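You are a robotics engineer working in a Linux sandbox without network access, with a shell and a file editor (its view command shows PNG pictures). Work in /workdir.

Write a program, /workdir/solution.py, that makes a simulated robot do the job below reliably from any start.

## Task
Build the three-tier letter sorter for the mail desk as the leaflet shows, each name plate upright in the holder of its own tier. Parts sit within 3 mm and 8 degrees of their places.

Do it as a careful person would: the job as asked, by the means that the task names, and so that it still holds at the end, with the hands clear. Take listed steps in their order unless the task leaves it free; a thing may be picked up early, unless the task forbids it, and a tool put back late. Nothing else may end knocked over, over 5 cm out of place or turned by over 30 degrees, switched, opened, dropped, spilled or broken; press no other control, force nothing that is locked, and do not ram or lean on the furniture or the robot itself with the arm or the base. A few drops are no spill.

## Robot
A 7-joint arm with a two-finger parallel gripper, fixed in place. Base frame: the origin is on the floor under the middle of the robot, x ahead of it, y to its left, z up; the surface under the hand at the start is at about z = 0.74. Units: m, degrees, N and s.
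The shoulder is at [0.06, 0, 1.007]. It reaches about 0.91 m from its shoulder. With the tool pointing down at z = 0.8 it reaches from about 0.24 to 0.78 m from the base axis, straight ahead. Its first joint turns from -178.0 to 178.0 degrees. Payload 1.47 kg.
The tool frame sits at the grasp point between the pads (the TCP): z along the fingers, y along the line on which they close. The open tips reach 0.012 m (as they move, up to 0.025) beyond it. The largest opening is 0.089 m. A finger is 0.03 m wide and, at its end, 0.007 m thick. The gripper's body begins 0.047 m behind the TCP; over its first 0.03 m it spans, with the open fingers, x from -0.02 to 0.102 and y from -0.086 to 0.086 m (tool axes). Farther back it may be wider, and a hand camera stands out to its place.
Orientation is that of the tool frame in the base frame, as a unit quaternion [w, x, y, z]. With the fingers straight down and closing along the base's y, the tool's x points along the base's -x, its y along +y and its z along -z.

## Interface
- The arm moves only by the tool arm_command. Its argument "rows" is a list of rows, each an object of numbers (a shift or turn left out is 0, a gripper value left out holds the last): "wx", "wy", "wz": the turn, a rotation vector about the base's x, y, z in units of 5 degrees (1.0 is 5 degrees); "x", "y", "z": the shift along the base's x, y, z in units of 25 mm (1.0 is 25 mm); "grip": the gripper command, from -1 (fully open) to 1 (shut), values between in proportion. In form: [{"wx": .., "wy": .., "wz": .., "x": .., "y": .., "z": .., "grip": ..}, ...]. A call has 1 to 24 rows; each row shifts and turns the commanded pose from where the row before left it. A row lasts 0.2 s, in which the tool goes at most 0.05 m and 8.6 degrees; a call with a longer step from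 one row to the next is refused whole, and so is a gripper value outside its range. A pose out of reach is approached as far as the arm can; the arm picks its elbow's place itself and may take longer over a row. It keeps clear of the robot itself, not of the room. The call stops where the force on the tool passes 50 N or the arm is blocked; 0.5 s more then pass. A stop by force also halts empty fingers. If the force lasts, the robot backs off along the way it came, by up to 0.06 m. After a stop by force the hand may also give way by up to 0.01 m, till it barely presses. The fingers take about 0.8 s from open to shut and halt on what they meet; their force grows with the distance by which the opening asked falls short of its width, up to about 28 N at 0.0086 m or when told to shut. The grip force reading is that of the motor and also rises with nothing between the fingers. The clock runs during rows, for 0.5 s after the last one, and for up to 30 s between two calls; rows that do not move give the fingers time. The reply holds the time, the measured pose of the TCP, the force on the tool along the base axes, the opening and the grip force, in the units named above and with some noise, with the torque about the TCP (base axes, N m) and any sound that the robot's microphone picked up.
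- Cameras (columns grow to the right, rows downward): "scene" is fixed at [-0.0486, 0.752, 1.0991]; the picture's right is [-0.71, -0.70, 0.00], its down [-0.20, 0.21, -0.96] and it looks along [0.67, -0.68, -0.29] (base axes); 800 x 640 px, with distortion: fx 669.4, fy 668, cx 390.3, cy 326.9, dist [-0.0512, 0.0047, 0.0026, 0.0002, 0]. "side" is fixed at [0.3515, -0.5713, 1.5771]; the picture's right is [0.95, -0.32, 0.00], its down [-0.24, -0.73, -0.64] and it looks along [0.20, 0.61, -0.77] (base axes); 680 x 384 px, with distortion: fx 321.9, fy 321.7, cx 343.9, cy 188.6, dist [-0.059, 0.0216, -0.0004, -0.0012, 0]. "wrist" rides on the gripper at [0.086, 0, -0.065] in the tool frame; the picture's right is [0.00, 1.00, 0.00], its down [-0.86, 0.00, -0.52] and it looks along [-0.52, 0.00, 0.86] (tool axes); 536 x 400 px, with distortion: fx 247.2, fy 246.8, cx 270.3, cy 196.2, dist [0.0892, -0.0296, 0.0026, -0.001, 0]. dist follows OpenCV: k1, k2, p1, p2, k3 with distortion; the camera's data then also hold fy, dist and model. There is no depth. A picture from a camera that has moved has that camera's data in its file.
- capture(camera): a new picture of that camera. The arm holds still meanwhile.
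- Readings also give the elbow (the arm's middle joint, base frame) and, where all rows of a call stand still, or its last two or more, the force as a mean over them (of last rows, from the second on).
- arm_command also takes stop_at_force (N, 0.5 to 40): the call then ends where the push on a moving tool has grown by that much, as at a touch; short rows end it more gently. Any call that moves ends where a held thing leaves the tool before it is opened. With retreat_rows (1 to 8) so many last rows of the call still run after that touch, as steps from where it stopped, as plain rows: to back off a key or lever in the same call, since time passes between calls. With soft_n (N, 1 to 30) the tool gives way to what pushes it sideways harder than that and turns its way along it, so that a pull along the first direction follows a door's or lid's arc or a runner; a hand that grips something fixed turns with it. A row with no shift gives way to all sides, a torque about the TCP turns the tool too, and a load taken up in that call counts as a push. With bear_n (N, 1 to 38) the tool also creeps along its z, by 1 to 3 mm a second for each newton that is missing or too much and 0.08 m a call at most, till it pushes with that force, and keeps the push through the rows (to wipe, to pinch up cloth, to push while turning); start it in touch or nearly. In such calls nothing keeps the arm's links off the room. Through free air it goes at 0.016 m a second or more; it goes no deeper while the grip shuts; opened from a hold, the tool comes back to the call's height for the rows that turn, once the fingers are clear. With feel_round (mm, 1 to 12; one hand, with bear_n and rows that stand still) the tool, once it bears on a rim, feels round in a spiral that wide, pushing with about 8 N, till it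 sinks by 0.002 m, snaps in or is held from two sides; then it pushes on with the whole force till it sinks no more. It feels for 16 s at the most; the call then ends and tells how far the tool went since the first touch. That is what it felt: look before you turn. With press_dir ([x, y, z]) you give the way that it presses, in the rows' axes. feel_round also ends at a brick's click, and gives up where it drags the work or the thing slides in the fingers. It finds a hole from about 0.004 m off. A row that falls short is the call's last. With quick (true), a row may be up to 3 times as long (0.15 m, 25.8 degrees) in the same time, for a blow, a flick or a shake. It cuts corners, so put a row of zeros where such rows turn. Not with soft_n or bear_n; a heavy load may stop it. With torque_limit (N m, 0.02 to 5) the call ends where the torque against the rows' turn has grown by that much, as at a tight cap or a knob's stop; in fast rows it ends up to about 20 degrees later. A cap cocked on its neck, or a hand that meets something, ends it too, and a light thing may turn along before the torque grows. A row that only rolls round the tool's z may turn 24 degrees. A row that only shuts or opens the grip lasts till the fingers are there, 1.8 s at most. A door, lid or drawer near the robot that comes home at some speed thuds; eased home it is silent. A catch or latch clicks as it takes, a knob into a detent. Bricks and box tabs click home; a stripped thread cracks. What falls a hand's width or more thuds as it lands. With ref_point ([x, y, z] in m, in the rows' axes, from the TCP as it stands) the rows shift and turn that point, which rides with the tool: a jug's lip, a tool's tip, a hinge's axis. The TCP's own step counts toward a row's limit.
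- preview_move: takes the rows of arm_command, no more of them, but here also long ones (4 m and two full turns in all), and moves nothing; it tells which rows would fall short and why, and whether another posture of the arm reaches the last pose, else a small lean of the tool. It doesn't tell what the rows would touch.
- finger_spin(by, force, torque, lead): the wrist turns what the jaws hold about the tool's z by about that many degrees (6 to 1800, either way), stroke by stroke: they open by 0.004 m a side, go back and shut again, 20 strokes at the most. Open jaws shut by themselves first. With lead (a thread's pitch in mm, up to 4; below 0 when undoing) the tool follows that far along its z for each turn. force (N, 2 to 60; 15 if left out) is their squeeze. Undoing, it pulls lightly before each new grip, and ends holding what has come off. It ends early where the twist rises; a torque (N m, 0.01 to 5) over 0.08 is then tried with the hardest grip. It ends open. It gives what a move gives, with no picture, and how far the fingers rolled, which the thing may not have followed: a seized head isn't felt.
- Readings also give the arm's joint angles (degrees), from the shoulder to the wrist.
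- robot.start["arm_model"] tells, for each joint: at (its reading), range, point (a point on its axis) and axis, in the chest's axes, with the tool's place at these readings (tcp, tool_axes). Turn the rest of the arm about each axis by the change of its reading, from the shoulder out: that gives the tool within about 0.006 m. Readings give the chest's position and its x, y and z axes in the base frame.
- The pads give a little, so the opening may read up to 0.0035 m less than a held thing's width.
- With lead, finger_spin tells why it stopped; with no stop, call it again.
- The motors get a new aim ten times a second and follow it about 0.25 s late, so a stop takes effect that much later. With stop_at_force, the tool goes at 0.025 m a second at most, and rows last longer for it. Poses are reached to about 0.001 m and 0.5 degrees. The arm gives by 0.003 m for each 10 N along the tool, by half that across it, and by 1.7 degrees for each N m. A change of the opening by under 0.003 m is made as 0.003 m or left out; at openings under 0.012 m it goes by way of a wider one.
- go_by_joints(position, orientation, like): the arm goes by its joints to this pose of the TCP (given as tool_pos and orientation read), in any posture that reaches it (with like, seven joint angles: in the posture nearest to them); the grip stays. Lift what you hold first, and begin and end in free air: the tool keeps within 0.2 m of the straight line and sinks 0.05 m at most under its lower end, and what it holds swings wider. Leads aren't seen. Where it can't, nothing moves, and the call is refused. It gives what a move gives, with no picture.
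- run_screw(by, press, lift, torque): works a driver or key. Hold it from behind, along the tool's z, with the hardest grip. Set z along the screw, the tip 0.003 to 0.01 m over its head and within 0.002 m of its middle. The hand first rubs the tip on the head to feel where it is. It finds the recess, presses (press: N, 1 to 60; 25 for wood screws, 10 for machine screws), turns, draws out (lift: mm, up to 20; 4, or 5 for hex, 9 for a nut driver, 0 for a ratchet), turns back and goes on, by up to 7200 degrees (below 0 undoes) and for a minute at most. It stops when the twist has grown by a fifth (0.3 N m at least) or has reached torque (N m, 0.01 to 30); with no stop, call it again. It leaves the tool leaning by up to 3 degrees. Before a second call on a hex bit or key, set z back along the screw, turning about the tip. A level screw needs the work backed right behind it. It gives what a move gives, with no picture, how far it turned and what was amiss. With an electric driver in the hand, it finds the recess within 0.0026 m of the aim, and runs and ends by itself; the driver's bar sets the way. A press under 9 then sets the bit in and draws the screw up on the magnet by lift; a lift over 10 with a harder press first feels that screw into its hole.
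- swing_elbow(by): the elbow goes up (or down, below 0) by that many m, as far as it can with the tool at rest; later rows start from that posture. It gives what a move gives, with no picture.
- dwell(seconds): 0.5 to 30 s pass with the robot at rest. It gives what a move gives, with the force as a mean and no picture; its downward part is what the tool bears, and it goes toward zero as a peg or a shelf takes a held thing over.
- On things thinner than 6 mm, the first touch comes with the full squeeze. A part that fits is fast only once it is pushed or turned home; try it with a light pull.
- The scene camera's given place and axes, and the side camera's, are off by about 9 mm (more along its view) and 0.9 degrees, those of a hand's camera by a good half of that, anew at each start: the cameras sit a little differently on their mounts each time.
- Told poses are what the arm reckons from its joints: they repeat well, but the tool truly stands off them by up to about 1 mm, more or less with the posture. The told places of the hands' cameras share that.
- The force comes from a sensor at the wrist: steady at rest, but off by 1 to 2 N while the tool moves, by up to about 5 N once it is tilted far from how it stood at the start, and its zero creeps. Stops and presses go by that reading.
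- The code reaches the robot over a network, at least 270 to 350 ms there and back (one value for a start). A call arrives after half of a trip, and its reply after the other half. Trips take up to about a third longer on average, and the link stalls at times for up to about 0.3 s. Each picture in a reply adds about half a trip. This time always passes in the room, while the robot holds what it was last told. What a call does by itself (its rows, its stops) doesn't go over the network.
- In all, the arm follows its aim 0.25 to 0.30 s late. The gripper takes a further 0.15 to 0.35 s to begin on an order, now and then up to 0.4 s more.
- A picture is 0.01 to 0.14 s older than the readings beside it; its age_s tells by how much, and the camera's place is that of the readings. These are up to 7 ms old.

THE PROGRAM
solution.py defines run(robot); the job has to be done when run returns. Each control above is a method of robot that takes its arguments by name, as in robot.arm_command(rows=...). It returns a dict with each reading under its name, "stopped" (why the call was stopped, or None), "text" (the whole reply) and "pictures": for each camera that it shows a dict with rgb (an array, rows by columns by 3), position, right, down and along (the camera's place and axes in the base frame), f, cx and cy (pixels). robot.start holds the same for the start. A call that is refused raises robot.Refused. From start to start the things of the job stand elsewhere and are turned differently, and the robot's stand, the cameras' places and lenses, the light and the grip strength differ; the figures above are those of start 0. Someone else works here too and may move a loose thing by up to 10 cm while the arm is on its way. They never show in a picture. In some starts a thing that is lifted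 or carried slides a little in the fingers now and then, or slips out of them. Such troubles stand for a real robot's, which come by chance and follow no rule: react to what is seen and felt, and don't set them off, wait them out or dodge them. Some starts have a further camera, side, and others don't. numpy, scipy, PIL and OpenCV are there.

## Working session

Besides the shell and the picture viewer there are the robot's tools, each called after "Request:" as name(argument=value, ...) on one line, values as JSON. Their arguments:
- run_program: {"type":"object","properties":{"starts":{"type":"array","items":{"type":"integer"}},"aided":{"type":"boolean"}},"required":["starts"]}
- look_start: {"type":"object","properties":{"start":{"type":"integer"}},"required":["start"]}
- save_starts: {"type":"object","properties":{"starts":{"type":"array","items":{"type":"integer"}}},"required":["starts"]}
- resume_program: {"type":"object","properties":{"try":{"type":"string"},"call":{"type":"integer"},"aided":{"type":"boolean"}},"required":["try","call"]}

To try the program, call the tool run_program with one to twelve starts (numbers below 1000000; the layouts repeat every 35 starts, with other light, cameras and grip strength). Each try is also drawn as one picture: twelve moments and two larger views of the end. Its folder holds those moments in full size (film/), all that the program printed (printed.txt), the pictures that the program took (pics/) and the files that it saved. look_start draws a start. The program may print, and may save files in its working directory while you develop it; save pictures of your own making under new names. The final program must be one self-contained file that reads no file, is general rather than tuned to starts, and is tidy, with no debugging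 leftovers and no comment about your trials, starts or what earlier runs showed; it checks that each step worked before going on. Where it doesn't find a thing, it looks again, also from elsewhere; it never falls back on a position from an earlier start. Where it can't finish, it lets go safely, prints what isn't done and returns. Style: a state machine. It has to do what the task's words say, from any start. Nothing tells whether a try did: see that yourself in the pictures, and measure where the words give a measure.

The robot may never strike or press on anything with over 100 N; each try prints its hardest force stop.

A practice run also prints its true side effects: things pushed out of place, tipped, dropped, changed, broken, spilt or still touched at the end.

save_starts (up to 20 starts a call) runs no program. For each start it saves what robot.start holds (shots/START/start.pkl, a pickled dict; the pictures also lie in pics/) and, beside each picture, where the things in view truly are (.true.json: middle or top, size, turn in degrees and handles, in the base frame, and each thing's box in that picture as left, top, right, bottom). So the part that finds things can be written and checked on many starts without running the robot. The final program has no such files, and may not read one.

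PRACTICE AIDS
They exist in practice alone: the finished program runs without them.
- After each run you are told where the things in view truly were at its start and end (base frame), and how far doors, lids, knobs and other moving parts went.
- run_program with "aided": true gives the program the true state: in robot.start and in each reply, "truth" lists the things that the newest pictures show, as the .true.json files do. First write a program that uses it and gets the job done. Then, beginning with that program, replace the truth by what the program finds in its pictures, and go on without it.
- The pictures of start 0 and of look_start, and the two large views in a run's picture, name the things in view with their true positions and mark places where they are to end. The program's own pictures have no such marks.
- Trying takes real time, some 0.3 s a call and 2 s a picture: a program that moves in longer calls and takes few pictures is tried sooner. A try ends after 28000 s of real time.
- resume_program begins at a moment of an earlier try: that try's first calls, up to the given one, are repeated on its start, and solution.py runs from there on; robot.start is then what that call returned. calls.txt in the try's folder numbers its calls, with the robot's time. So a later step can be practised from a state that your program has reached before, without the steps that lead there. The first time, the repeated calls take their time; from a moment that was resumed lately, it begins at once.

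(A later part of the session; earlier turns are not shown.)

Request:
run_program(starts=[158,159,160,161,162,163,164,165,175,176,177,178], aided=true)

```text
start 158: the program ran to its end; ended at 1083 s after 390 calls; force stops 0; side effects: none; picture: runs/038_start158/film.png
truly, at the start (base frame, m): black letter tier middle [0.548, 0.016, 0.76], turned -91.0 degrees; blue letter tier middle [0.527, 0.264, 0.768], turned -90.0 degrees; tier riser middle [0.455, 0.438, 0.786], turned -90.0 degrees; tier riser middle [0.51, 0.438, 0.786], turned -90.0 degrees; tier riser middle [0.565, 0.438, 0.786], turned -90.0 degrees; tier riser middle [0.62, 0.438, 0.786], turned -90.0 degrees; carrying hoop middle [0.358, 0.26, 0.781], turned 0.0 degrees; red name plate middle [0.358, 0.428, 0.763], turned -90.0 degrees; yellow name plate middle [0.403, 0.428, 0.763], turned -90.0 degrees; white letter tier middle [0.527, -0.224, 0.768], turned -90.0 degrees; tier riser middle [0.455, -0.398, 0.786], turned -90.0 degrees; tier riser middle [0.51, -0.398, 0.786], turned -90.0 degrees; tier riser middle [0.565, -0.398, 0.786], turned -90.0 degrees; tier riser middle [0.62, -0.398, 0.786], turned -90.0 degrees; carrying hoop middle [0.358, -0.22, 0.781], turned 0.0 degrees; green name plate middle [0.375, -0.388, 0.763], turned -90.0 degrees
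truly, at the end (base frame, m): black letter tier middle [0.549, 0.017, 0.76], turned -92.0 degrees; blue letter tier middle [0.549, 0.017, 0.84], turned -92.0 degrees; tier riser middle [0.642, 0.108, 0.8], turned -62.0 degrees; tier riser middle [0.636, -0.08, 0.8], turned 144.0 degrees; tier riser middle [0.472, 0.113, 0.8], turned -93.0 degrees; tier riser middle [0.466, -0.075, 0.8], turned -93.0 degrees; carrying hoop middle [0.553, -0.077, 0.955], turned -92.0 degrees; red name plate middle [0.429, 0.021, 0.759], turned -92.0 degrees; yellow name plate middle [0.43, 0.02, 0.839], turned -91.0 degrees; white letter tier middle [0.55, 0.017, 0.92], turned -92.0 degrees; tier riser middle [0.643, 0.108, 0.88], turned -61.0 degrees; tier riser middle [0.637, -0.08, 0.88], turned -61.0 degrees; tier riser middle [0.473, 0.113, 0.88], turned -29.0 degrees; tier riser middle [0.468, -0.075, 0.88], turned -61.0 degrees; carrying hoop middle [0.558, 0.11, 0.955], turned 88.0 degrees; green name plate middle [0.431, 0.02, 0.919], turned 89.0 degrees
Setback: the riser has slipped out of the fingers.
Setback: the fingers did not get hold of the riser.
Setback: the fingers did not get hold of the riser.
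Setback: the riser lay too close to something to be gripped.
Setback: the riser has to be taken afresh.
Setback: the riser has slipped out of the fingers.
Setback: the riser has slipped out of the fingers.
Setback: the riser has slipped out of the fingers.
The letter sorter is built.

start 159: the program ran to its end; ended at 633 s after 262 calls; force stops 0; side effects: none; picture: runs/038_start159/film.png
truly, at the start (base frame, m): black letter tier middle [0.443, -0.028, 0.76], turned -82.0 degrees; blue letter tier middle [0.527, 0.214, 0.768], turned -90.0 degrees; tier riser middle [0.455, 0.388, 0.786], turned -90.0 degrees; tier riser middle [0.51, 0.388, 0.786], turned -90.0 degrees; tier riser middle [0.565, 0.388, 0.786], turned -90.0 degrees; tier riser middle [0.62, 0.388, 0.786], turned -90.0 degrees; carrying hoop middle [0.358, 0.21, 0.781], turned 0.0 degrees; red name plate middle [0.358, 0.378, 0.763], turned -90.0 degrees; yellow name plate middle [0.403, 0.378, 0.763], turned -90.0 degrees; white letter tier middle [0.527, -0.274, 0.768], turned -90.0 degrees; tier riser middle [0.455, -0.448, 0.786], turned -90.0 degrees; tier riser middle [0.51, -0.448, 0.786], turned -90.0 degrees; tier riser middle [0.565, -0.448, 0.786], turned -90.0 degrees; tier riser middle [0.62, -0.448, 0.786], turned -90.0 degrees; carrying hoop middle [0.358, -0.27, 0.781], turned 0.0 degrees; green name plate middle [0.375, -0.438, 0.763], turned -90.0 degrees
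truly, at the end (base frame, m): black letter tier middle [0.443, -0.028, 0.76], turned -82.0 degrees; blue letter tier middle [0.444, -0.029, 0.84], turned -82.0 degrees; tier riser middle [0.52, 0.077, 0.8], turned -112.0 degrees; tier riser middle [0.546, -0.109, 0.8], turned -142.0 degrees; tier riser middle [0.352, 0.054, 0.8], turned -113.0 degrees; tier riser middle [0.377, -0.132, 0.8], turned -142.0 degrees; carrying hoop middle [0.437, 0.065, 0.955], turned -82.0 degrees; red name plate middle [0.325, -0.045, 0.759], turned 97.0 degrees; yellow name plate middle [0.325, -0.045, 0.839], turned 98.0 degrees; white letter tier middle [0.445, -0.029, 0.92], turned -82.0 degrees; tier riser middle [0.521, 0.077, 0.88], turned -52.0 degrees; tier riser middle [0.547, -0.11, 0.88], turned -83.0 degrees; tier riser middle [0.353, 0.054, 0.88], turned -52.0 degrees; tier riser middle [0.378, -0.132, 0.88], turned -82.0 degrees; carrying hoop middle [0.462, -0.121, 0.955], turned 98.0 degrees; green name plate middle [0.326, -0.046, 0.919], turned -82.0 degrees
The letter sorter is built.

start 160: the program ran to its end; ended at 649 s after 272 calls; force stops 0; side effects: none; picture: runs/038_start160/film.png
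truly, at the start (base frame, m): black letter tier middle [0.378, 0.12, 0.76], turned -89.0 degrees; blue letter tier middle [0.427, 0.364, 0.768], turned -90.0 degrees; tier riser middle [0.355, 0.538, 0.786], turned -90.0 degrees; tier riser middle [0.41, 0.538, 0.786], turned -90.0 degrees; tier riser middle [0.465, 0.538, 0.786], turned -90.0 degrees; tier riser middle [0.52, 0.538, 0.786], turned -90.0 degrees; carrying hoop middle [0.258, 0.36, 0.781], turned 0.0 degrees; red name plate middle [0.258, 0.528, 0.763], turned -90.0 degrees; yellow name plate middle [0.303, 0.528, 0.763], turned -90.0 degrees; white letter tier middle [0.43, -0.135, 0.768], turned -90.0 degrees; tier riser middle [0.358, -0.309, 0.786], turned -90.0 degrees; tier riser middle [0.413, -0.309, 0.786], turned -90.0 degrees; tier riser middle [0.468, -0.309, 0.786], turned -90.0 degrees; tier riser middle [0.523, -0.309, 0.786], turned -90.0 degrees; carrying hoop middle [0.261, -0.13, 0.781], turned 0.0 degrees; green name plate middle [0.278, -0.298, 0.763], turned -90.0 degrees
truly, at the end (base frame, m): black letter tier middle [0.379, 0.12, 0.76], turned -89.0 degrees; blue letter tier middle [0.38, 0.119, 0.84], turned -88.0 degrees; tier riser middle [0.467, 0.216, 0.8], turned -88.0 degrees; tier riser middle [0.472, 0.028, 0.8], turned -120.0 degrees; tier riser middle [0.297, 0.212, 0.8], turned -89.0 degrees; tier riser middle [0.302, 0.023, 0.8], turned 151.0 degrees; carrying hoop middle [0.388, 0.025, 0.955], turned -89.0 degrees; red name plate middle [0.259, 0.116, 0.759], turned -88.0 degrees; yellow name plate middle [0.259, 0.116, 0.839], turned -89.0 degrees; white letter tier middle [0.38, 0.119, 0.92], turned -88.0 degrees; tier riser middle [0.468, 0.216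, 0.88], turned -29.0 degrees; tier riser middle [0.473, 0.028, 0.88], turned -59.0 degrees; tier riser middle [0.298, 0.211, 0.88], turned -29.0 degrees; tier riser middle [0.303, 0.023, 0.88], turned -58.0 degrees; carrying hoop middle [0.383, 0.213, 0.955], turned 92.0 degrees; green name plate middle [0.261, 0.115, 0.919], turned 91.0 degrees
The letter sorter is built.

start 161: the program ran to its end; ended at 818 s after 320 calls; force stops 0; side effects: none; picture: runs/038_start161/film.png
truly, at the start (base frame, m): black letter tier middle [0.524, 0.071, 0.76], turned -92.0 degrees; blue letter tier middle [0.527, 0.314, 0.768], turned -90.0 degrees; tier riser middle [0.455, 0.488, 0.786], turned -90.0 degrees; tier riser middle [0.51, 0.488, 0.786], turned -90.0 degrees; tier riser middle [0.565, 0.488, 0.786], turned -90.0 degrees; tier riser middle [0.62, 0.488, 0.786], turned -90.0 degrees; carrying hoop middle [0.358, 0.31, 0.781], turned 0.0 degrees; red name plate middle [0.358, 0.478, 0.763], turned -90.0 degrees; yellow name plate middle [0.403, 0.478, 0.763], turned -90.0 degrees; white letter tier middle [0.521, -0.164, 0.768], turned -91.0 degrees; tier riser middle [0.447, -0.337, 0.786], turned -91.0 degrees; tier riser middle [0.502, -0.338, 0.786], turned -91.0 degrees; tier riser middle [0.557, -0.339, 0.786], turned -91.0 degrees; tier riser middle [0.612, -0.339, 0.786], turned -91.0 degrees; carrying hoop middle [0.352, -0.158, 0.781], turned -1.0 degrees; green name plate middle [0.368, -0.327, 0.763], turned -91.0 degrees
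truly, at the end (base frame, m): black letter tier middle [0.524, 0.071, 0.76], turned -92.0 degrees; blue letter tier middle [0.525, 0.072, 0.84], turned -92.0 degrees; tier riser middle [0.618, 0.162, 0.8], turned -62.0 degrees; tier riser middle [0.612, -0.026, 0.8], turned -152.0 degrees; tier riser middle [0.448, 0.168, 0.8], turned -62.0 degrees; tier riser middle [0.442, -0.019, 0.8], turned 175.0 degrees; carrying hoop middle [0.529, -0.023, 0.955], turned -92.0 degrees; red name plate middle [0.405, 0.076, 0.759], turned -92.0 degrees; yellow name plate middle [0.406, 0.076, 0.839], turned -92.0 degrees; white letter tier middle [0.526, 0.072, 0.92], turned -92.0 degrees; tier riser middle [0.619, 0.162, 0.88], turned -32.0 degrees; tier riser middle [0.613, -0.025, 0.88], turned -62.0 degrees; tier riser middle [0.449, 0.168, 0.88], turned -33.0 degrees; tier riser middle [0.443, -0.02, 0.88], turned -62.0 degrees; carrying hoop middle [0.535, 0.165, 0.955], turned 88.0 degrees; green name plate middle [0.407, 0.076, 0.919], turned 88.0 degrees
Setback: the green plate has slipped out of the fingers.
Setback: the green plate has to be taken afresh.
Setback: the hoop did not go in as expected.
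Setback: the hoop did not go in as expected.
The letter sorter is built.

start 162: the program ran to its end; ended at 864 s after 334 calls; force stops 0; side effects: none; picture: runs/038_start162/film.png
truly, at the start (base frame, m): black letter tier middle [0.52, 0.07, 0.76], turned -90.0 degrees; blue letter tier middle [0.526, 0.303, 0.768], turned -90.0 degrees; tier riser middle [0.453, 0.477, 0.786], turned -90.0 degrees; tier riser middle [0.508, 0.477, 0.786], turned -90.0 degrees; tier riser middle [0.563, 0.477, 0.786], turned -90.0 degrees; tier riser middle [0.618, 0.478, 0.786], turned -90.0 degrees; carrying hoop middle [0.358, 0.298, 0.781], turned 0.0 degrees; red name plate middle [0.356, 0.466, 0.763], turned -90.0 degrees; yellow name plate middle [0.401, 0.466, 0.763], turned -90.0 degrees; white letter tier middle [0.523, -0.168, 0.768], turned -93.0 degrees; tier riser middle [0.442, -0.339, 0.786], turned -93.0 degrees; tier riser middle [0.497, -0.341, 0.786], turned -93.0 degrees; tier riser middle [0.552, -0.344, 0.786], turned -93.0 degrees; tier riser middle [0.607, -0.347, 0.786], turned -93.0 degrees; carrying hoop middle [0.354, -0.156, 0.781], turned -3.0 degrees; green name plate middle [0.363, -0.325, 0.763], turned -93.0 degrees
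truly, at the end (base frame, m): black letter tier middle [0.52, 0.07, 0.76], turned -90.0 degrees; blue letter tier middle [0.521, 0.07, 0.84], turned -90.0 degrees; tier riser middle [0.611, 0.164, 0.8], turned -90.0 degrees; tier riser middle [0.611, -0.024, 0.8], turned -150.0 degrees; tier riser middle [0.441, 0.164, 0.8], turned -60.0 degrees; tier riser middle [0.441, -0.024, 0.8], turned -180.0 degrees; carrying hoop middle [0.527, -0.025, 0.955], turned -90.0 degrees; red name plate middle [0.399, 0.07, 0.759], turned -90.0 degrees; yellow name plate middle [0.401, 0.069, 0.839], turned 90.0 degrees; white letter tier middle [0.522, 0.069, 0.92], turned -90.0 degrees; tier riser middle [0.611, 0.164, 0.88], turned -28.0 degrees; tier riser middle [0.612, -0.024, 0.88], turned -63.0 degrees; tier riser middle [0.441, 0.163, 0.88], turned -33.0 degrees; tier riser middle [0.442, -0.025, 0.88], turned -62.0 degrees; carrying hoop middle [0.526, 0.163, 0.955], turned 90.0 degrees; green name plate middle [0.402, 0.069, 0.919], turned 90.0 degrees
Setback: the red plate has slipped out of the fingers.
Setback: the yellow plate has slipped out of the fingers.
Setback: the yellow plate has to be taken afresh.
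Setback: the yellow plate has slipped out of the fingers.
The letter sorter is built.

start 163: the program ran to its end; ended at 665 s after 271 calls; force stops 0; side effects: none; picture: runs/038_start163/film.png
truly, at the start (base frame, m): black letter tier middle [0.525, 0.061, 0.76], turned -88.0 degrees; blue letter tier middle [0.527, 0.314, 0.768], turned -90.0 degrees; tier riser middle [0.455, 0.488, 0.786], turned -90.0 degrees; tier riser middle [0.51, 0.488, 0.786], turned -90.0 degrees; tier riser middle [0.565, 0.488, 0.786], turned -90.0 degrees; tier riser middle [0.62, 0.488, 0.786], turned -90.0 degrees; carrying hoop middle [0.358, 0.31, 0.781], turned 0.0 degrees; red name plate middle [0.358, 0.478, 0.763], turned -90.0 degrees; yellow name plate middle [0.403, 0.478, 0.763], turned -90.0 degrees; white letter tier middle [0.527, -0.174, 0.768], turned -90.0 degrees; tier riser middle [0.455, -0.348, 0.786], turned -90.0 degrees; tier riser middle [0.51, -0.348, 0.786], turned -90.0 degrees; tier riser middle [0.565, -0.348, 0.786], turned -90.0 degrees; tier riser middle [0.62, -0.348, 0.786], turned -90.0 degrees; carrying hoop middle [0.358, -0.17, 0.781], turned 0.0 degrees; green name plate middle [0.375, -0.338, 0.763], turned -90.0 degrees
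truly, at the end (base frame, m): black letter tier middle [0.525, 0.061, 0.76], turned -88.0 degrees; blue letter tier middle [0.525, 0.061, 0.84], turned -88.0 degrees; tier riser middle [0.612, 0.158, 0.8], turned -89.0 degrees; tier riser middle [0.618, -0.03, 0.8], turned -178.0 degrees; tier riser middle [0.442, 0.153, 0.8], turned -59.0 degrees; tier riser middle [0.448, -0.035, 0.8], turned -179.0 degrees; carrying hoop middle [0.534, -0.032, 0.955], turned -88.0 degrees; red name plate middle [0.404, 0.058, 0.759], turned -88.0 degrees; yellow name plate middle [0.406, 0.058, 0.839], turned -88.0 degrees; white letter tier middle [0.526, 0.062, 0.92], turned -88.0 degrees; tier riser middle [0.613, 0.158, 0.88], turned -58.0 degrees; tier riser middle [0.618, -0.03, 0.88], turned -58.0 degrees; tier riser middle [0.443, 0.153, 0.88], turned -28.0 degrees; tier riser middle [0.448, -0.035, 0.88], turned -58.0 degrees; carrying hoop middle [0.529, 0.156, 0.955], turned 92.0 degrees; green name plate middle [0.406, 0.059, 0.919], turned 92.0 degrees
Setback: the white tier is not where it was.
The letter sorter is built.

start 164: the program ran to its end; ended at 644 s after 262 calls; force stops 0; side effects: none; picture: runs/038_start164/film.png
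truly, at the start (base frame, m): black letter tier middle [0.439, 0.122, 0.76], turned -93.0 degrees; blue letter tier middle [0.427, 0.364, 0.768], turned -90.0 degrees; tier riser middle [0.355, 0.538, 0.786], turned -90.0 degrees; tier riser middle [0.41, 0.538, 0.786], turned -90.0 degrees; tier riser middle [0.465, 0.538, 0.786], turned -90.0 degrees; tier riser middle [0.52, 0.538, 0.786], turned -90.0 degrees; carrying hoop middle [0.258, 0.36, 0.781], turned 0.0 degrees; red name plate middle [0.258, 0.528, 0.763], turned -90.0 degrees; yellow name plate middle [0.303, 0.528, 0.763], turned -90.0 degrees; white letter tier middle [0.431, -0.118, 0.768], turned -90.0 degrees; tier riser middle [0.359, -0.292, 0.786], turned -90.0 degrees; tier riser middle [0.414, -0.292, 0.786], turned -90.0 degrees; tier riser middle [0.469, -0.292, 0.786], turned -90.0 degrees; tier riser middle [0.524, -0.291, 0.786], turned -90.0 degrees; carrying hoop middle [0.262, -0.114, 0.781], turned 0.0 degrees; green name plate middle [0.279, -0.282, 0.763], turned -90.0 degrees
truly, at the end (base frame, m): black letter tier middle [0.439, 0.122, 0.76], turned -93.0 degrees; blue letter tier middle [0.439, 0.122, 0.84], turned -93.0 degrees; tier riser middle [0.534, 0.212, 0.8], turned -62.0 degrees; tier riser middle [0.525, 0.024, 0.8], turned -93.0 degrees; tier riser middle [0.364, 0.22, 0.8], turned -92.0 degrees; tier riser middle [0.355, 0.032, 0.8], turned 177.0 degrees; carrying hoop middle [0.441, 0.028, 0.955], turned -93.0 degrees; red name plate middle [0.319, 0.128, 0.759], turned -93.0 degrees; yellow name plate middle [0.32, 0.128, 0.839], turned -93.0 degrees; white letter tier middle [0.44, 0.122, 0.92], turned -93.0 degrees; tier riser middle [0.535, 0.212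, 0.88], turned -34.0 degrees; tier riser middle [0.525, 0.024, 0.88], turned -62.0 degrees; tier riser middle [0.365, 0.22, 0.88], turned -33.0 degrees; tier riser middle [0.355, 0.033, 0.88], turned -62.0 degrees; carrying hoop middle [0.45, 0.216, 0.955], turned 87.0 degrees; green name plate middle [0.32, 0.128, 0.919], turned 87.0 degrees
The letter sorter is built.

start 165: the program ran to its end; ended at 674 s after 264 calls; force stops 0; side effects: none; picture: runs/038_start165/film.png
truly, at the start (base frame, m): black letter tier middle [0.479, 0.067, 0.76], turned 85.0 degrees; blue letter tier middle [0.577, 0.314, 0.768], turned -90.0 degrees; tier riser middle [0.505, 0.488, 0.786], turned -90.0 degrees; tier riser middle [0.56, 0.488, 0.786], turned -90.0 degrees; tier riser middle [0.615, 0.488, 0.786], turned -90.0 degrees; tier riser middle [0.67, 0.488, 0.786], turned -90.0 degrees; carrying hoop middle [0.408, 0.31, 0.781], turned 0.0 degrees; red name plate middle [0.408, 0.478, 0.763], turned -90.0 degrees; yellow name plate middle [0.453, 0.478, 0.763], turned -90.0 degrees; white letter tier middle [0.577, -0.174, 0.768], turned -90.0 degrees; tier riser middle [0.505, -0.348, 0.786], turned -90.0 degrees; tier riser middle [0.56, -0.348, 0.786], turned -90.0 degrees; tier riser middle [0.615, -0.348, 0.786], turned -90.0 degrees; tier riser middle [0.67, -0.348, 0.786], turned -90.0 degrees; carrying hoop middle [0.408, -0.17, 0.781], turned 0.0 degrees; green name plate middle [0.425, -0.338, 0.763], turned -90.0 degrees
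truly, at the end (base frame, m): black letter tier middle [0.479, 0.067, 0.76], turned 85.0 degrees; blue letter tier middle [0.48, 0.067, 0.84], turned 85.0 degrees; tier riser middle [0.381, -0.018, 0.8], turned -126.0 degrees; tier riser middle [0.398, 0.169, 0.8], turned -36.0 degrees; tier riser middle [0.551, -0.033, 0.8], turned -65.0 degrees; tier riser middle [0.567, 0.154, 0.8], turned 175.0 degrees; carrying hoop middle [0.484, 0.161, 0.955], turned -95.0 degrees; red name plate middle [0.599, 0.057, 0.759], turned -95.0 degrees; yellow name plate middle [0.6, 0.057, 0.839], turned -95.0 degrees; white letter tier middle [0.481, 0.067, 0.92], turned 85.0 degrees; tier riser middle [0.382, -0.018, 0.88], turned -63.0 degrees; tier riser middle [0.399, 0.169, 0.88], turned -35.0 degrees; tier riser middle [0.551, -0.034, 0.88], turned -65.0 degrees; tier riser middle [0.568, 0.154, 0.88], turned -35.0 degrees; carrying hoop middle [0.467, -0.026, 0.955], turned 85.0 degrees; green name plate middle [0.6, 0.056, 0.919], turned 84.0 degrees
The letter sorter is built.

start 175: the program ran to its end; ended at 726 s after 281 calls; force stops 0; side effects: none; picture: runs/038_start175/film.png
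truly, at the start (base frame, m): black letter tier middle [0.586, 0.065, 0.76], turned -92.0 degrees; blue letter tier middle [0.573, 0.315, 0.768], turned 91.0 degrees; tier riser middle [0.505, 0.488, 0.786], turned -90.0 degrees; tier riser middle [0.56, 0.488, 0.786], turned -90.0 degrees; tier riser middle [0.615, 0.488, 0.786], turned -90.0 degrees; tier riser middle [0.67, 0.488, 0.786], turned -90.0 degrees; carrying hoop middle [0.408, 0.31, 0.781], turned 0.0 degrees; red name plate middle [0.408, 0.478, 0.763], turned -90.0 degrees; yellow name plate middle [0.453, 0.478, 0.763], turned -90.0 degrees; white letter tier middle [0.577, -0.174, 0.768], turned -90.0 degrees; tier riser middle [0.505, -0.348, 0.786], turned -90.0 degrees; tier riser middle [0.56, -0.348, 0.786], turned -90.0 degrees; tier riser middle [0.615, -0.348, 0.786], turned -90.0 degrees; tier riser middle [0.67, -0.348, 0.786], turned -90.0 degrees; carrying hoop middle [0.408, -0.17, 0.781], turned 0.0 degrees; green name plate middle [0.425, -0.338, 0.763], turned -90.0 degrees
truly, at the end (base frame, m): black letter tier middle [0.586, 0.065, 0.76], turned -91.0 degrees; blue letter tier middle [0.587, 0.065, 0.84], turned -91.0 degrees; tier riser middle [0.679, 0.157, 0.8], turned -61.0 degrees; tier riser middle [0.674, -0.031, 0.8], turned -122.0 degrees; tier riser middle [0.509, 0.161, 0.8], turned -151.0 degrees; tier riser middle [0.504, -0.027, 0.8], turned 148.0 degrees; carrying hoop middle [0.592, -0.029, 0.955], turned -91.0 degrees; red name plate middle [0.466, 0.068, 0.759], turned -91.0 degrees; yellow name plate middle [0.467, 0.068, 0.839], turned -91.0 degrees; white letter tier middle [0.588, 0.065, 0.92], turned -91.0 degrees; tier riser middle [0.68, 0.157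, 0.88], turned -30.0 degrees; tier riser middle [0.676, -0.031, 0.88], turned -61.0 degrees; tier riser middle [0.51, 0.161, 0.88], turned -32.0 degrees; tier riser middle [0.506, -0.027, 0.88], turned -60.0 degrees; carrying hoop middle [0.596, 0.159, 0.955], turned 89.0 degrees; green name plate middle [0.468, 0.068, 0.919], turned 89.0 degrees
Setback: the hoop did not go in as expected.
Setback: the hoop did not go in as expected.
The letter sorter is built.

start 176: the program ran to its end; ended at 758 s after 300 calls; force stops 0; side effects: none; picture: runs/038_start176/film.png
truly, at the start (base frame, m): black letter tier middle [0.42, 0.02, 0.76], turned -90.0 degrees; blue letter tier middle [0.461, 0.247, 0.768], turned -93.0 degrees; tier riser middle [0.355, 0.438, 0.786], turned -90.0 degrees; tier riser middle [0.41, 0.438, 0.786], turned -90.0 degrees; tier riser middle [0.465, 0.438, 0.786], turned -90.0 degrees; tier riser middle [0.52, 0.438, 0.786], turned -90.0 degrees; carrying hoop middle [0.258, 0.26, 0.781], turned 0.0 degrees; red name plate middle [0.258, 0.428, 0.763], turned -90.0 degrees; yellow name plate middle [0.303, 0.428, 0.763], turned -90.0 degrees; white letter tier middle [0.432, -0.224, 0.768], turned -89.0 degrees; tier riser middle [0.364, -0.4, 0.786], turned -89.0 degrees; tier riser middle [0.419, -0.398, 0.786], turned -89.0 degrees; tier riser middle [0.474, -0.397, 0.786], turned -89.0 degrees; tier riser middle [0.529, -0.396, 0.786], turned -89.0 degrees; carrying hoop middle [0.263, -0.224, 0.781], turned 1.0 degrees; green name plate middle [0.283, -0.391, 0.763], turned -89.0 degrees
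truly, at the end (base frame, m): black letter tier middle [0.42, 0.02, 0.76], turned -90.0 degrees; blue letter tier middle [0.421, 0.02, 0.84], turned -90.0 degrees; tier riser middle [0.511, 0.114, 0.8], turned -121.0 degrees; tier riser middle [0.511, -0.075, 0.8], turned -83.0 degrees; tier riser middle [0.341, 0.114, 0.8], turned -90.0 degrees; tier riser middle [0.341, -0.074, 0.8], turned -121.0 degrees; carrying hoop middle [0.427, -0.075, 0.955], turned -90.0 degrees; red name plate middle [0.3, 0.02, 0.759], turned -90.0 degrees; yellow name plate middle [0.301, 0.02, 0.839], turned -90.0 degrees; white letter tier middle [0.422, 0.02, 0.92], turned -90.0 degrees; tier riser middle [0.512, 0.114, 0.88], turned -59.0 degrees; tier riser middle [0.512, -0.075, 0.88], turned -59.0 degrees; tier riser middle [0.342, 0.114, 0.88], turned -27.0 degrees; tier riser middle [0.342, -0.074, 0.88], turned -59.0 degrees; carrying hoop middle [0.427, 0.114, 0.955], turned 90.0 degrees; green name plate middle [0.303, 0.02, 0.919], turned 90.0 degrees
Setback: the riser has slipped out of the fingers.
Setback: the hoop is not where it was.
The letter sorter is built.

start 177: the program ran to its end; ended at 742 s after 296 calls; force stops 0; side effects: none; picture: runs/038_start177/film.png
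truly, at the start (base frame, m): black letter tier middle [0.474, 0.168, 0.76], turned -87.0 degrees; blue letter tier middle [0.477, 0.414, 0.768], turned -90.0 degrees; tier riser middle [0.405, 0.588, 0.786], turned -90.0 degrees; tier riser middle [0.46, 0.588, 0.786], turned -90.0 degrees; tier riser middle [0.515, 0.588, 0.786], turned -90.0 degrees; tier riser middle [0.57, 0.588, 0.786], turned -90.0 degrees; carrying hoop middle [0.308, 0.41, 0.781], turned 0.0 degrees; red name plate middle [0.308, 0.578, 0.763], turned -90.0 degrees; yellow name plate middle [0.353, 0.578, 0.763], turned -90.0 degrees; white letter tier middle [0.477, -0.074, 0.768], turned -90.0 degrees; tier riser middle [0.405, -0.248, 0.786], turned -90.0 degrees; tier riser middle [0.46, -0.248, 0.786], turned -90.0 degrees; tier riser middle [0.515, -0.248, 0.786], turned -90.0 degrees; tier riser middle [0.57, -0.248, 0.786], turned -90.0 degrees; carrying hoop middle [0.308, -0.07, 0.781], turned 0.0 degrees; green name plate middle [0.325, -0.238, 0.763], turned -90.0 degrees
truly, at the end (base frame, m): black letter tier middle [0.422, 0.153, 0.76], turned -87.0 degrees; blue letter tier middle [0.422, 0.154, 0.84], turned -87.0 degrees; tier riser middle [0.507, 0.252, 0.8], turned -87.0 degrees; tier riser middle [0.517, 0.064, 0.8], turned -87.0 degrees; tier riser middle [0.337, 0.243, 0.8], turned -30.0 degrees; tier riser middle [0.347, 0.055, 0.8], turned -56.0 degrees; carrying hoop middle [0.434, 0.06, 0.955], turned -87.0 degrees; red name plate middle [0.302, 0.147, 0.759], turned -87.0 degrees; yellow name plate middle [0.302, 0.148, 0.839], turned -87.0 degrees; white letter tier middle [0.423, 0.153, 0.92], turned -87.0 degrees; tier riser middle [0.508, 0.252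, 0.88], turned -26.0 degrees; tier riser middle [0.518, 0.064, 0.88], turned -57.0 degrees; tier riser middle [0.338, 0.243, 0.88], turned -27.0 degrees; tier riser middle [0.348, 0.056, 0.88], turned -57.0 degrees; carrying hoop middle [0.424, 0.247, 0.955], turned 93.0 degrees; green name plate middle [0.304, 0.148, 0.919], turned 93.0 degrees
Setback: the black tier is not where it was.
Setback: the hoop did not go in as expected.
The letter sorter is built.

start 178: the program ran to its end; ended at 666 s after 265 calls; force stops 0; side effects: none; picture: runs/038_start178/film.png
truly, at the start (base frame, m): black letter tier middle [0.518, 0.057, 0.76], turned -90.0 degrees; blue letter tier middle [0.527, 0.314, 0.768], turned -90.0 degrees; tier riser middle [0.455, 0.488, 0.786], turned -90.0 degrees; tier riser middle [0.51, 0.488, 0.786], turned -90.0 degrees; tier riser middle [0.565, 0.488, 0.786], turned -90.0 degrees; tier riser middle [0.62, 0.488, 0.786], turned -90.0 degrees; carrying hoop middle [0.358, 0.31, 0.781], turned 0.0 degrees; red name plate middle [0.358, 0.478, 0.763], turned -90.0 degrees; yellow name plate middle [0.403, 0.478, 0.763], turned -90.0 degrees; white letter tier middle [0.527, -0.174, 0.768], turned -90.0 degrees; tier riser middle [0.455, -0.348, 0.786], turned -90.0 degrees; tier riser middle [0.51, -0.348, 0.786], turned -90.0 degrees; tier riser middle [0.565, -0.348, 0.786], turned -90.0 degrees; tier riser middle [0.62, -0.348, 0.786], turned -90.0 degrees; carrying hoop middle [0.358, -0.17, 0.781], turned 0.0 degrees; green name plate middle [0.375, -0.338, 0.763], turned -90.0 degrees
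truly, at the end (base frame, m): black letter tier middle [0.519, 0.057, 0.76], turned -89.0 degrees; blue letter tier middle [0.519, 0.056, 0.84], turned -89.0 degrees; tier riser middle [0.608, 0.152, 0.8], turned -89.0 degrees; tier riser middle [0.61, -0.037, 0.8], turned -150.0 degrees; tier riser middle [0.438, 0.15, 0.8], turned -61.0 degrees; tier riser middle [0.44, -0.039, 0.8], turned 180.0 degrees; carrying hoop middle [0.526, -0.038, 0.955], turned -89.0 degrees; red name plate middle [0.398, 0.055, 0.759], turned -90.0 degrees; yellow name plate middle [0.399, 0.055, 0.839], turned -90.0 degrees; white letter tier middle [0.52, 0.056, 0.92], turned -89.0 degrees; tier riser middle [0.609, 0.151, 0.88], turned -56.0 degrees; tier riser middle [0.611, -0.037, 0.88], turned -59.0 degrees; tier riser middle [0.439, 0.15, 0.88], turned -27.0 degrees; tier riser middle [0.441, -0.038, 0.88], turned -59.0 degrees; carrying hoop middle [0.524, 0.15, 0.955], turned 91.0 degrees; green name plate middle [0.399, 0.055, 0.919], turned 90.0 degrees
The letter sorter is built.
```

```bash
cd /workdir; for d in 038_start161 038_start175 038_start177; do echo == $d; awk '/^AIM hoop/{p=1} /^(INSPECT|RELEASE|VERIFY)/{p=0} p' runs/$d/trace.txt | grep -v "capture" | cut -c1-135 | sed 's/the force on the tool changed.*//' | head -64; done
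```

```text
== 038_start161
AIM hoop onto the white tier [after call 267]
  #268 arm_c 20 t 692.5 [ 535.2  136.8 1032.8] F [-0.4, 0.1, -0.7] w 7.6 j3 17.0 
    measure_hold n=78 s=0.88 d [ 0.4 -0.6 -0.  -1.1  0.2  0. ] at [535.5 136.3 962.6] -2.1
    refit n=275 s=0.84 d [-0.4 -0.5  0.2 -0.1  0.  -0.2] at [531.4  72.  900.6] -2.0
INSERT hoop onto the white tier [after call 269]
    goal hoop 0.99941 -0.03416 -0.00473 0.5349 -0.03407 -0.99928 0.01672 0.1655 -0.0053 -0.01655 -0.99985 0.99468 0.0 0.0 0.0 1.0
  #270 arm_c 4 t 694.8 [ 534.4  165.6 1025.8] F [-0.3, 0.0, -0.6] w 7.6 j3 18.4 
  #271 arm_c 10 t 697.7 [ 535.1  165.5 1011.5] F [-0.3, 0.0, -0.4] w 7.6 j3 18.4 
  #272 arm_c 22 t 703.0 [ 535.4  165.6 1005. ] F [-0.9, 1.0, -0.3] w 7.6 j3 18.3 
  #273 arm_c 14 t 706.2 [535.  165.4 994.1] F [-1.0, 0.2, 0.4] w 7.6 j3 18.3 stopped in row 12: 
AIM hoop onto the white tier [after call 281]
  #282 arm_c 23 t 727.0 [ 529.     8.2 1034. ] F [-0.4, 0.2, -0.6] w 7.3 j3 9.0 
    measure_hold n=74 s=0.79 d [-0.1 -0.3 -0.5  0.4  0.   0. ] at [529.3   8.9 962.8] 178.1
    refit n=308 s=0.80 d [ 0.3  0.  -0.2  0.   0.  -0.1] at [531.7  72.  900.5] -2.1
INSERT hoop onto the white tier [after call 283]
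    goal hoop 0.99931 -0.0371 0.00305 0.5278 -0.03708 -0.99928 -0.00747 -0.02229 0.00332 0.00735 -0.99997 0.99567 0.0 0.0 0.0 1.0
  #284 arm_c 4 t 729.3 [ 527.3  -22.2 1026.2] F [-0.3, 0.3, -0.5] w 7.3 j3 7.0 
  #285 arm_c 10 t 732.1 [ 528.7  -21.5 1013.9] F [-0.4, 0.1, -0.6] w 7.3 j3 7.1 
  #286 arm_c 2 t 733.4 [ 528.   -22.4 1013.8] F [-0.3, 0.2, -0.6] w 7.3 j3 7.0 
  #287 arm_c 24 t 739.1 [ 528.7  -22.9 1006.1] F [-0.3, 0.2, -0.5] w 7.3 j3 7.0 
  #288 arm_c 3 t 740.6 [ 528.1  -22.5 1005.8] F [-0.3, 0.1, -0.5] w 7.3 j3 7.0 
  #289 arm_c 14 t 742.9 [ 528.   -22.2 1001.9] F [-1.3, 0.4, 0.3] w 7.6 j3 7.0 stopped in row 8: 
  #290 arm_c 1 t 744.0 [ 527.8  -22.5 1004. ] F [-0.3, 0.3, -0.5] w 7.3 j3 7.0 
  #291 arm_c 12 t 747.2 [ 527.9  -22.9 1001.9] F [-1.3, 0.6, 1.6] w 7.3 j3 6.9 
  #292 arm_c 11 t 750.4 [527.9 -22.7 989.3] F [-1.2, 0.2, 0.7] w 7.6 j3 6.9 stopped in row 11: 
PROBE hoop onto the white tier [after call 292]
  #293 arm_c 11 t 753.5 [ 527.8  -23.1 1029.3] F [-0.3, 0.1, -0.6] w 7.3 j3 6.7 
  #294 arm_c 2 t 754.8 [ 534.8  -21.6 1030.2] F [-0.4, 0.2, -0.4] w 7.3 j3 6.9 
  #295 arm_c 20 t 759.6 [ 535.5  -22.2 1005. ] F [-1.9, 0.2, 4.8] w 7.3 j3 6.8 
  #296 arm_c 3 t 761.1 [ 534.6  -22.3 1021.9] F [-0.3, 0.1, -0.4] w 7.3 j3 6.7 
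!! the hoop did not go in as expected
AIM hoop onto the white tier [after call 296]
  #297 arm_c 5 t 763.1 [ 529.6    7.4 1033.8] F [-0.2, 0.1, -0.4] w 7.3 j3 8.4 
    measure_hold n=75 s=0.81 d [-0.   0.  -0.5  0.2  0.   0. ] at [529.9   7.9 963.1] 177.6
    refit n=310 s=0.78 d [ 0.2 -0.5 -0.2 -0.   0.1  0.1] at [531.9  71.5 900.3] -2.0
INSERT hoop onto the white tier [after call 298]
    goal hoop 0.99939 -0.0348 0.00203 0.52818 -0.03478 -0.99934 -0.0103 -0.02277 0.00239 0.01022 -0.99994 0.99502 0.0 0.0 0.0 1.0
  #299 arm_c 4 t 765.4 [ 528.2  -22.9 1026.5] F [-0.3, 0.3, -0.4] w 7.3 j3 6.4 
  #300 arm_c 10 t 768.2 [ 528.1  -22.3 1012.5] F [-0.3, 0.1, -0.3] w 7.3 j3 6.4 
  #301 arm_c 24 t 773.9 [ 528.1  -22.5 1005.3] F [-0.2, 0.2, -0.4] w 7.3 j3 6.4 
  #302 arm_c 14 t 777.6 [528.2 -22.7 989. ] F [-2.4, 0.2, 5.1] w 7.3 j3 6.4 
PROBE hoop onto the white tier [after call 302]
  #303 arm_c 11 t 780.7 [ 527.5  -22.6 1025.5] F [-0.2, 0.0, -0.5] w 7.3 j3 6.2 
  #304 arm_c 3 t 782.1 [ 535.5  -22.7 1029.1] F [-0.2, 0.1, -0.4] w 7.3 j3 6.4 
  #305 arm_c 19 t 787.1 [ 535.7  -23.  1004.8] F [-0.7, 0.0, 0.9] w 7.3 j3 6.2 stopped in row 19: 
  #306 arm_c 3 t 788.6 [ 535.6  -23.1 1024.6] F [-0.3, 0.1, -0.5] w 7.3 j3 6.1 
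!! the hoop did not go in as expected
AIM hoop onto the white tier [after call 306]
  #307 arm_c 5 t 790.5 [ 529.1    7.2 1027.5] F [-0.3, 0.1, -0.4] w 7.3 j3 7.9 
    measure_hold n=72 s=0.83 d [ 0.3  0.   0.4  0.1 -0.2  0.1] at [529.4   7.8 962.6] 177.9
    refit n=296 s=0.80 d [-0.2  0.2  0.3  0.   0.   0. ] at [531.7  71.7 900.6] -2.0
INSERT hoop onto the white tier [after call 308]
    goal hoop 0.99942 -0.0335 0.00615 0.52775 -0.03343 -0.99938 -0.01088 -0.02262 0.00651 0.01067 -0.99992 0.98946 0.0 0.0 0.0 1.0
  #309 arm_c 4 t 792.8 [ 527.2  -22.5 1019.9] F [-0.4, 0.2, -0.4] w 7.3 j3 6.0 
  #310 arm_c 10 t 795.7 [ 528.9  -22.2 1007.2] F [-0.2, 0.1, -0.3] w 7.3 j3 6.0 
  #311 arm_c 2 t 797.0 [ 527.9  -22.6 1007.3] F [-0.3, 0.2, -0.4] w 7.3 j3 5.9 
  #312 arm_c 24 t 802.7 [ 528.9  -23.1 1000.4] F [-1.2, 0.6, -0.4] w 7.3 j3 5.8 
  #313 arm_c 2 t 803.9 [528.2 -22.6 999.3] F [-0.6, -0.1, -0.4] w 7.3 j3 5.9 
  #314 arm_c 14 t 807.2 [528.  -22.6 988.8] F [-0.9, 0.1, 0.6] w 7.3 j3 5.9 stopped in row 12: 
== 038_start175
AIM hoop onto the white tier [after call 230]
  #231 arm_c 19 t 603.2 [ 594.4  127.9 1033.5] F [-0.4, -0.3, -0.4] w 7.1 j3 -6.9 
    measure_hold n=70 s=0.82 d [ 0.1  0.4 -0.6  0.9  0.3  0.2] at [595.2 129.1 962.9] -1.8
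    refit n=252 s=0.82 d [-0.3 -0.2 -0.4 -0.1 -0.1 -0.1] at [593.1  64.4 900.2] -1.4
INSERT hoop onto the white tier [after call 232]
    goal hoop 0.99977 -0.02083 -0.00601 0.59491 -0.02092 -0.99965 -0.01628 0.15891 -0.00567 0.0164 -0.99985 0.99475 0.0 0.0 0.0 1.0
  #233 arm_c 4 t 605.6 [ 595.2  159.9 1026.1] F [-0.4, -0.4, -0.3] w 7.1 j3 -5.6 
  #234 arm_c 10 t 608.6 [ 595.   159.  1012.3] F [-0.5, -0.4, -0.4] w 7.1 j3 -5.6 
  #235 arm_c 24 t 614.3 [ 594.9  158.6 1004.8] F [-0.5, -0.5, -0.5] w 7.1 j3 -5.5 
  #236 arm_c 1 t 615.4 [ 594.9  158.4 1004.8] F [-0.4, -0.5, -0.4] w 7.1 j3 -5.5 
  #237 arm_c 14 t 619.1 [595.1 158.8 988.8] F [-2.6, -0.7, 4.3] w 7.7 j3 -5.4 
PROBE hoop onto the white tier [after call 237]
  #238 arm_c 10 t 622.0 [ 594.6  158.  1025.4] F [-0.4, -0.3, -0.3] w 7.1 j3 -5.3 
  #239 arm_c 3 t 623.6 [ 602.3  158.7 1028.1] F [-0.3, -0.6, -0.6] w 7.1 j3 -5.4 
  #240 arm_c 19 t 628.3 [ 602.4  159.  1004.8] F [-0.9, -0.7, 4.5] w 7.1 j3 -5.3 
  #241 arm_c 3 t 629.8 [ 602.   158.9 1022. ] F [-0.7, -0.2, -0.4] w 7.1 j3 -5.2 
!! the hoop did not go in as expected
AIM hoop onto the white tier [after call 241]
  #242 arm_c 5 t 631.8 [ 594.6  129.1 1033. ] F [-0.5, -0.4, -0.6] w 7.1 j3 -6.1 
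    measure_hold n=70 s=0.79 d [-0.4 -0.  -0.4  0.1  0.3  0. ] at [595.2 129.  962.8] -1.7
    refit n=253 s=0.81 d [ 0.3  0.   0.  -0.  -0.1  0.1] at [593.4  64.4 900.3] -1.3
INSERT hoop onto the white tier [after call 243]
    goal hoop 0.99975 -0.01924 -0.01153 0.59545 -0.01944 -0.99967 -0.01692 0.15881 -0.0112 0.01714 -0.99979 0.9944 0.0 0.0 0.0 1.0
  #244 arm_c 4 t 634.1 [ 595.5  158.4 1025.7] F [-0.4, -0.5, -0.6] w 7.1 j3 -4.9 
  #245 arm_c 10 t 637.0 [ 595.5  158.3 1011.8] F [-0.4, -0.4, -0.4] w 7.1 j3 -4.8 
  #246 arm_c 24 t 642.7 [ 595.5  158.2 1004.8] F [-0.1, -0.2, -0.5] w 7.1 j3 -4.8 
  #247 arm_c 14 t 646.7 [595.3 158.6 989.1] F [-0.8, -0.4, 0.6] w 7.7 j3 -4.7 stopped in row 14: 
PROBE hoop onto the white tier [after call 247]
  #248 arm_c 10 t 649.6 [ 595.3  158.2 1027.7] F [-0.4, -0.3, -0.5] w 7.1 j3 -4.6 
  #249 arm_c 2 t 651.0 [ 602.8  158.4 1028.8] F [-0.4, -0.4, -0.6] w 7.1 j3 -4.6 
  #250 arm_c 19 t 656.0 [ 603.4  158.8 1005.2] F [-0.4, -0.3, 0.7] w 7.1 j3 -4.5 stopped in row 19: 
  #251 arm_c 3 t 657.5 [ 602.1  158.8 1024.3] F [-0.4, -0.5, -0.5] w 7.1 j3 -4.5 
!! the hoop did not go in as expected
AIM hoop onto the white tier [after call 251]
  #252 arm_c 5 t 659.5 [ 595.3  128.4 1027.8] F [-0.5, -0.1, -0.4] w 7.1 j3 -5.4 
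    measure_hold n=69 s=0.77 d [ 0.3 -0.   0.4 -0.2 -0.3 -0.1] at [595.  128.2 962.5] -1.3
    refit n=246 s=0.81 d [-0.2 -0.4  0.1 -0.  -0.   0. ] at [593.2  64.1 900.4] -1.3
INSERT hoop onto the white tier [after call 253]
    goal hoop 0.99977 -0.02051 -0.00627 0.59504 -0.0206 -0.99968 -0.01464 0.15847 -0.00597 0.01477 -0.99987 0.98964 0.0 0.0 0.0 1.0
  #254 arm_c 4 t 661.8 [ 594.7  159.  1020.4] F [-0.4, -0.5, -0.5] w 7.1 j3 -4.2 
  #255 arm_c 10 t 664.7 [ 594.6  157.8 1008. ] F [-0.3, -0.5, -0.3] w 7.1 j3 -4.2 
  #256 arm_c 2 t 666.0 [ 594.7  157.8 1008.1] F [-0.3, -0.5, -0.3] w 7.1 j3 -4.2 
  #257 arm_c 2 t 667.3 [ 595.4  158.8 1008.2] F [-0.5, -0.6, -0.3] w 7.1 j3 -4.1 
  #258 arm_c 24 t 673.1 [ 595.5  158.3 1000.9] F [-1.0, -0.5, 0.0] w 7.1 j3 -4.1 
  #259 arm_c 4 t 674.8 [595.1 158.8 999.9] F [-0.5, -0.6, -0.2] w 7.1 j3 -4.1 
  #260 arm_c 14 t 678.2 [595.5 158.5 988.8] F [-1.4, -0.7, 0.4] w 7.7 j3 -4.0 stopped in row 13: 
AIM hoop onto the white tier [after call 268]
  #269 arm_c 21 t 699.4 [ 591.9    0.2 1034.1] F [-0.5, -0.5, -0.3] w 7.7 j3 -7.2 
    measure_hold n=75 s=0.75 d [-0.4  0.5  0.5  0.8 -0.1  0.1] at [591.4   0.9 962.6] -1.1
    refit n=286 s=0.79 d [ 0.3  0.1  0.   0.  -0.  -0.1] at [593.5  64.2 900.4] -1.5
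INSERT hoop onto the white tier [after call 270]
    goal hoop 0.9997 -0.02397 0.00574 0.59162 -0.02389 -0.99961 -0.0143 -0.02933 0.00608 0.01416 -0.99988 0.99585 0.0 0.0 0.0 1.0
  #271 arm_c 4 t 701.7 [ 591.9  -29.3 1026.6] F [-0.5, -0.6, -0.6] w 7.7 j3 -8.5 
  #272 arm_c 10 t 704.7 [ 591.8  -29.3 1014.2] F [-0.5, -0.4, -0.3] w 7.7 j3 -8.4 
  #273 arm_c 24 t 710.4 [ 592.1  -29.2 1007.6] F [-1.7, -0.5, 0.3] w 7.7 j3 -8.4 
  #274 arm_c 3 t 711.9 [ 591.9  -28.9 1006.4] F [-0.9, -0.5, 0.0] w 7.7 j3 -8.3 
  #275 arm_c 14 t 715.2 [591.9 -29.  994.8] F [-1.5, -0.6, 0.6] w 7.7 j3 -8.3 stopped in row 12: 
== 038_start177
AIM hoop onto the white tier [after call 256]
  #257 arm_c 21 t 649.9 [ 424.9  217.9 1032.8] F [0.0, 0.2, -0.1] w 7.6 j3 20.7 
    measure_hold n=68 s=0.80 d [ 0.7 -0.3  0.2 -0.  -0.3  0.1] at [424.9 218.1 961.8] -177.1
    refit n=243 s=0.80 d [ 0.2  0.2 -0.1 -0.2  0.1 -0.1] at [427.5 154.8 900.6] 2.9
INSERT hoop onto the white tier [after call 258]
    goal hoop 0.99854 0.05386 0.00442 0.42227 0.05387 -0.99854 -0.00272 0.24869 0.00427 0.00296 -0.99999 0.99534 0.0 0.0 0.0 1.0
  #259 arm_c 4 t 652.2 [ 422.4  249.  1027. ] F [-0.1, 0.3, -0.5] w 7.6 j3 23.5 
  #260 arm_c 11 t 655.3 [ 422.3  248.7 1012.8] F [-0.2, 0.4, 0.0] w 7.6 j3 23.6 
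  #261 arm_c 24 t 661.0 [ 421.7  248.  1005.4] F [-0.6, 1.0, -0.2] w 7.6 j3 23.5 
  #262 arm_c 14 t 664.4 [422.4 248.  994.7] F [-0.6, 0.3, 0.9] w 7.6 j3 23.5 stopped in row 12: 
AIM hoop onto the white tier [after call 270]
  #271 arm_c 22 t 684.8 [ 431.3   90.5 1032.9] F [-0.4, 0.6, -0.5] w 7.6 j3 12.8 
    measure_hold n=72 s=0.77 d [-0.1 -0.2  0.1 -0.  -0.2  0.1] at [431.4  90.8 962.2] -177.1
    refit n=285 s=0.78 d [ 0.2  0.2 -0.4  0.1  0.1 -0.1] at [427.6 155.1 900.2] 2.9
INSERT hoop onto the white tier [after call 272]
    goal hoop 0.9986 0.05279 -0.00408 0.43247 0.0528 -0.9986 0.00208 0.0608 -0.00397 -0.00229 -0.99999 0.9948 0.0 0.0 0.0 1.0
  #273 arm_c 4 t 687.1 [ 431.9   60.1 1026.4] F [-0.2, 0.5, -0.5] w 7.6 j3 10.1 
  #274 arm_c 11 t 690.2 [ 433.6   61.4 1011.9] F [0.0, 0.3, 0.0] w 7.6 j3 10.4 
  #275 arm_c 2 t 691.5 [ 432.1   61.6 1011.7] F [-0.1, 0.2, -0.1] w 7.6 j3 10.2 
  #276 arm_c 2 t 692.9 [ 432.7   60.7 1012.6] F [-0.2, 0.6, -0.1] w 7.6 j3 10.2 
  #277 arm_c 24 t 698.6 [ 432.9   60.6 1005.7] F [-0.2, 0.4, -0.1] w 7.6 j3 10.2 
  #278 arm_c 1 t 699.7 [ 432.9   60.5 1005.7] F [-0.1, 0.4, -0.2] w 7.6 j3 10.2 
  #279 arm_c 14 t 703.3 [432.8  60.7 991.8] F [-0.8, 0.2, 0.4] w 7.6 j3 10.3 stopped in row 14: 
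PROBE hoop onto the white tier [after call 279]
  #280 arm_c 10 t 706.3 [ 432.6   60.5 1029. ] F [-0.5, 0.2, -0.7] w 7.6 j3 9.9 
  #281 arm_c 2 t 707.7 [ 439.8   61.3 1028.4] F [-0.3, 0.1, -0.6] w 7.6 j3 10.0 
  #282 arm_c 19 t 712.2 [ 440.2   61.6 1007.8] F [-0.5, 0.3, 0.5] w 7.6 j3 10.1 stopped in row 18: 
  #283 arm_c 3 t 713.7 [ 440.    61.3 1028.1] F [-0.3, 0.4, -0.1] w 7.6 j3 9.9 
!! the hoop did not go in as expected
AIM hoop onto the white tier [after call 283]
  #284 arm_c 5 t 715.6 [ 430.3   90.9 1029. ] F [-0.5, 0.6, -0.2] w 7.6 j3 12.4 
    measure_hold n=67 s=0.75 d [ 0.  -0.1  0.3  0.3 -0.5  0.1] at [429.8  91.8 961. ] -177.4
    refit n=279 s=0.77 d [ 0.1 -0.2  0.1  0.1  0.1  0.1] at [427.7 154.8 900.3] 3.0
INSERT hoop onto the white tier [after call 285]
    goal hoop 0.99837 0.05682 0.0046 0.43262 0.05684 -0.99838 -0.00351 0.06052 0.0044 0.00377 -0.99998 0.99226 0.0 0.0 0.0 1.0
  #286 arm_c 4 t 718.0 [ 432.9   60.4 1024. ] F [-0.5, 0.3, -0.3] w 7.6 j3 9.8 
  #287 arm_c 11 t 721.2 [ 432.9   60.3 1009.9] F [-0.5, -0.1, -0.3] w 7.6 j3 9.8 
  #288 arm_c 24 t 726.9 [ 433.4   60.4 1003.1] F [-1.4, 0.4, -0.2] w 7.6 j3 9.9 
  #289 arm_c 1 t 728.0 [ 433.3   60.4 1003. ] F [-1.1, 0.6, -0.2] w 7.6 j3 9.9 
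  #290 arm_c 14 t 731.1 [433.3  60.6 991.8] F [-1.1, 0.7, 0.6] w 7.6 j3 10.0 stopped in row 11: 
```

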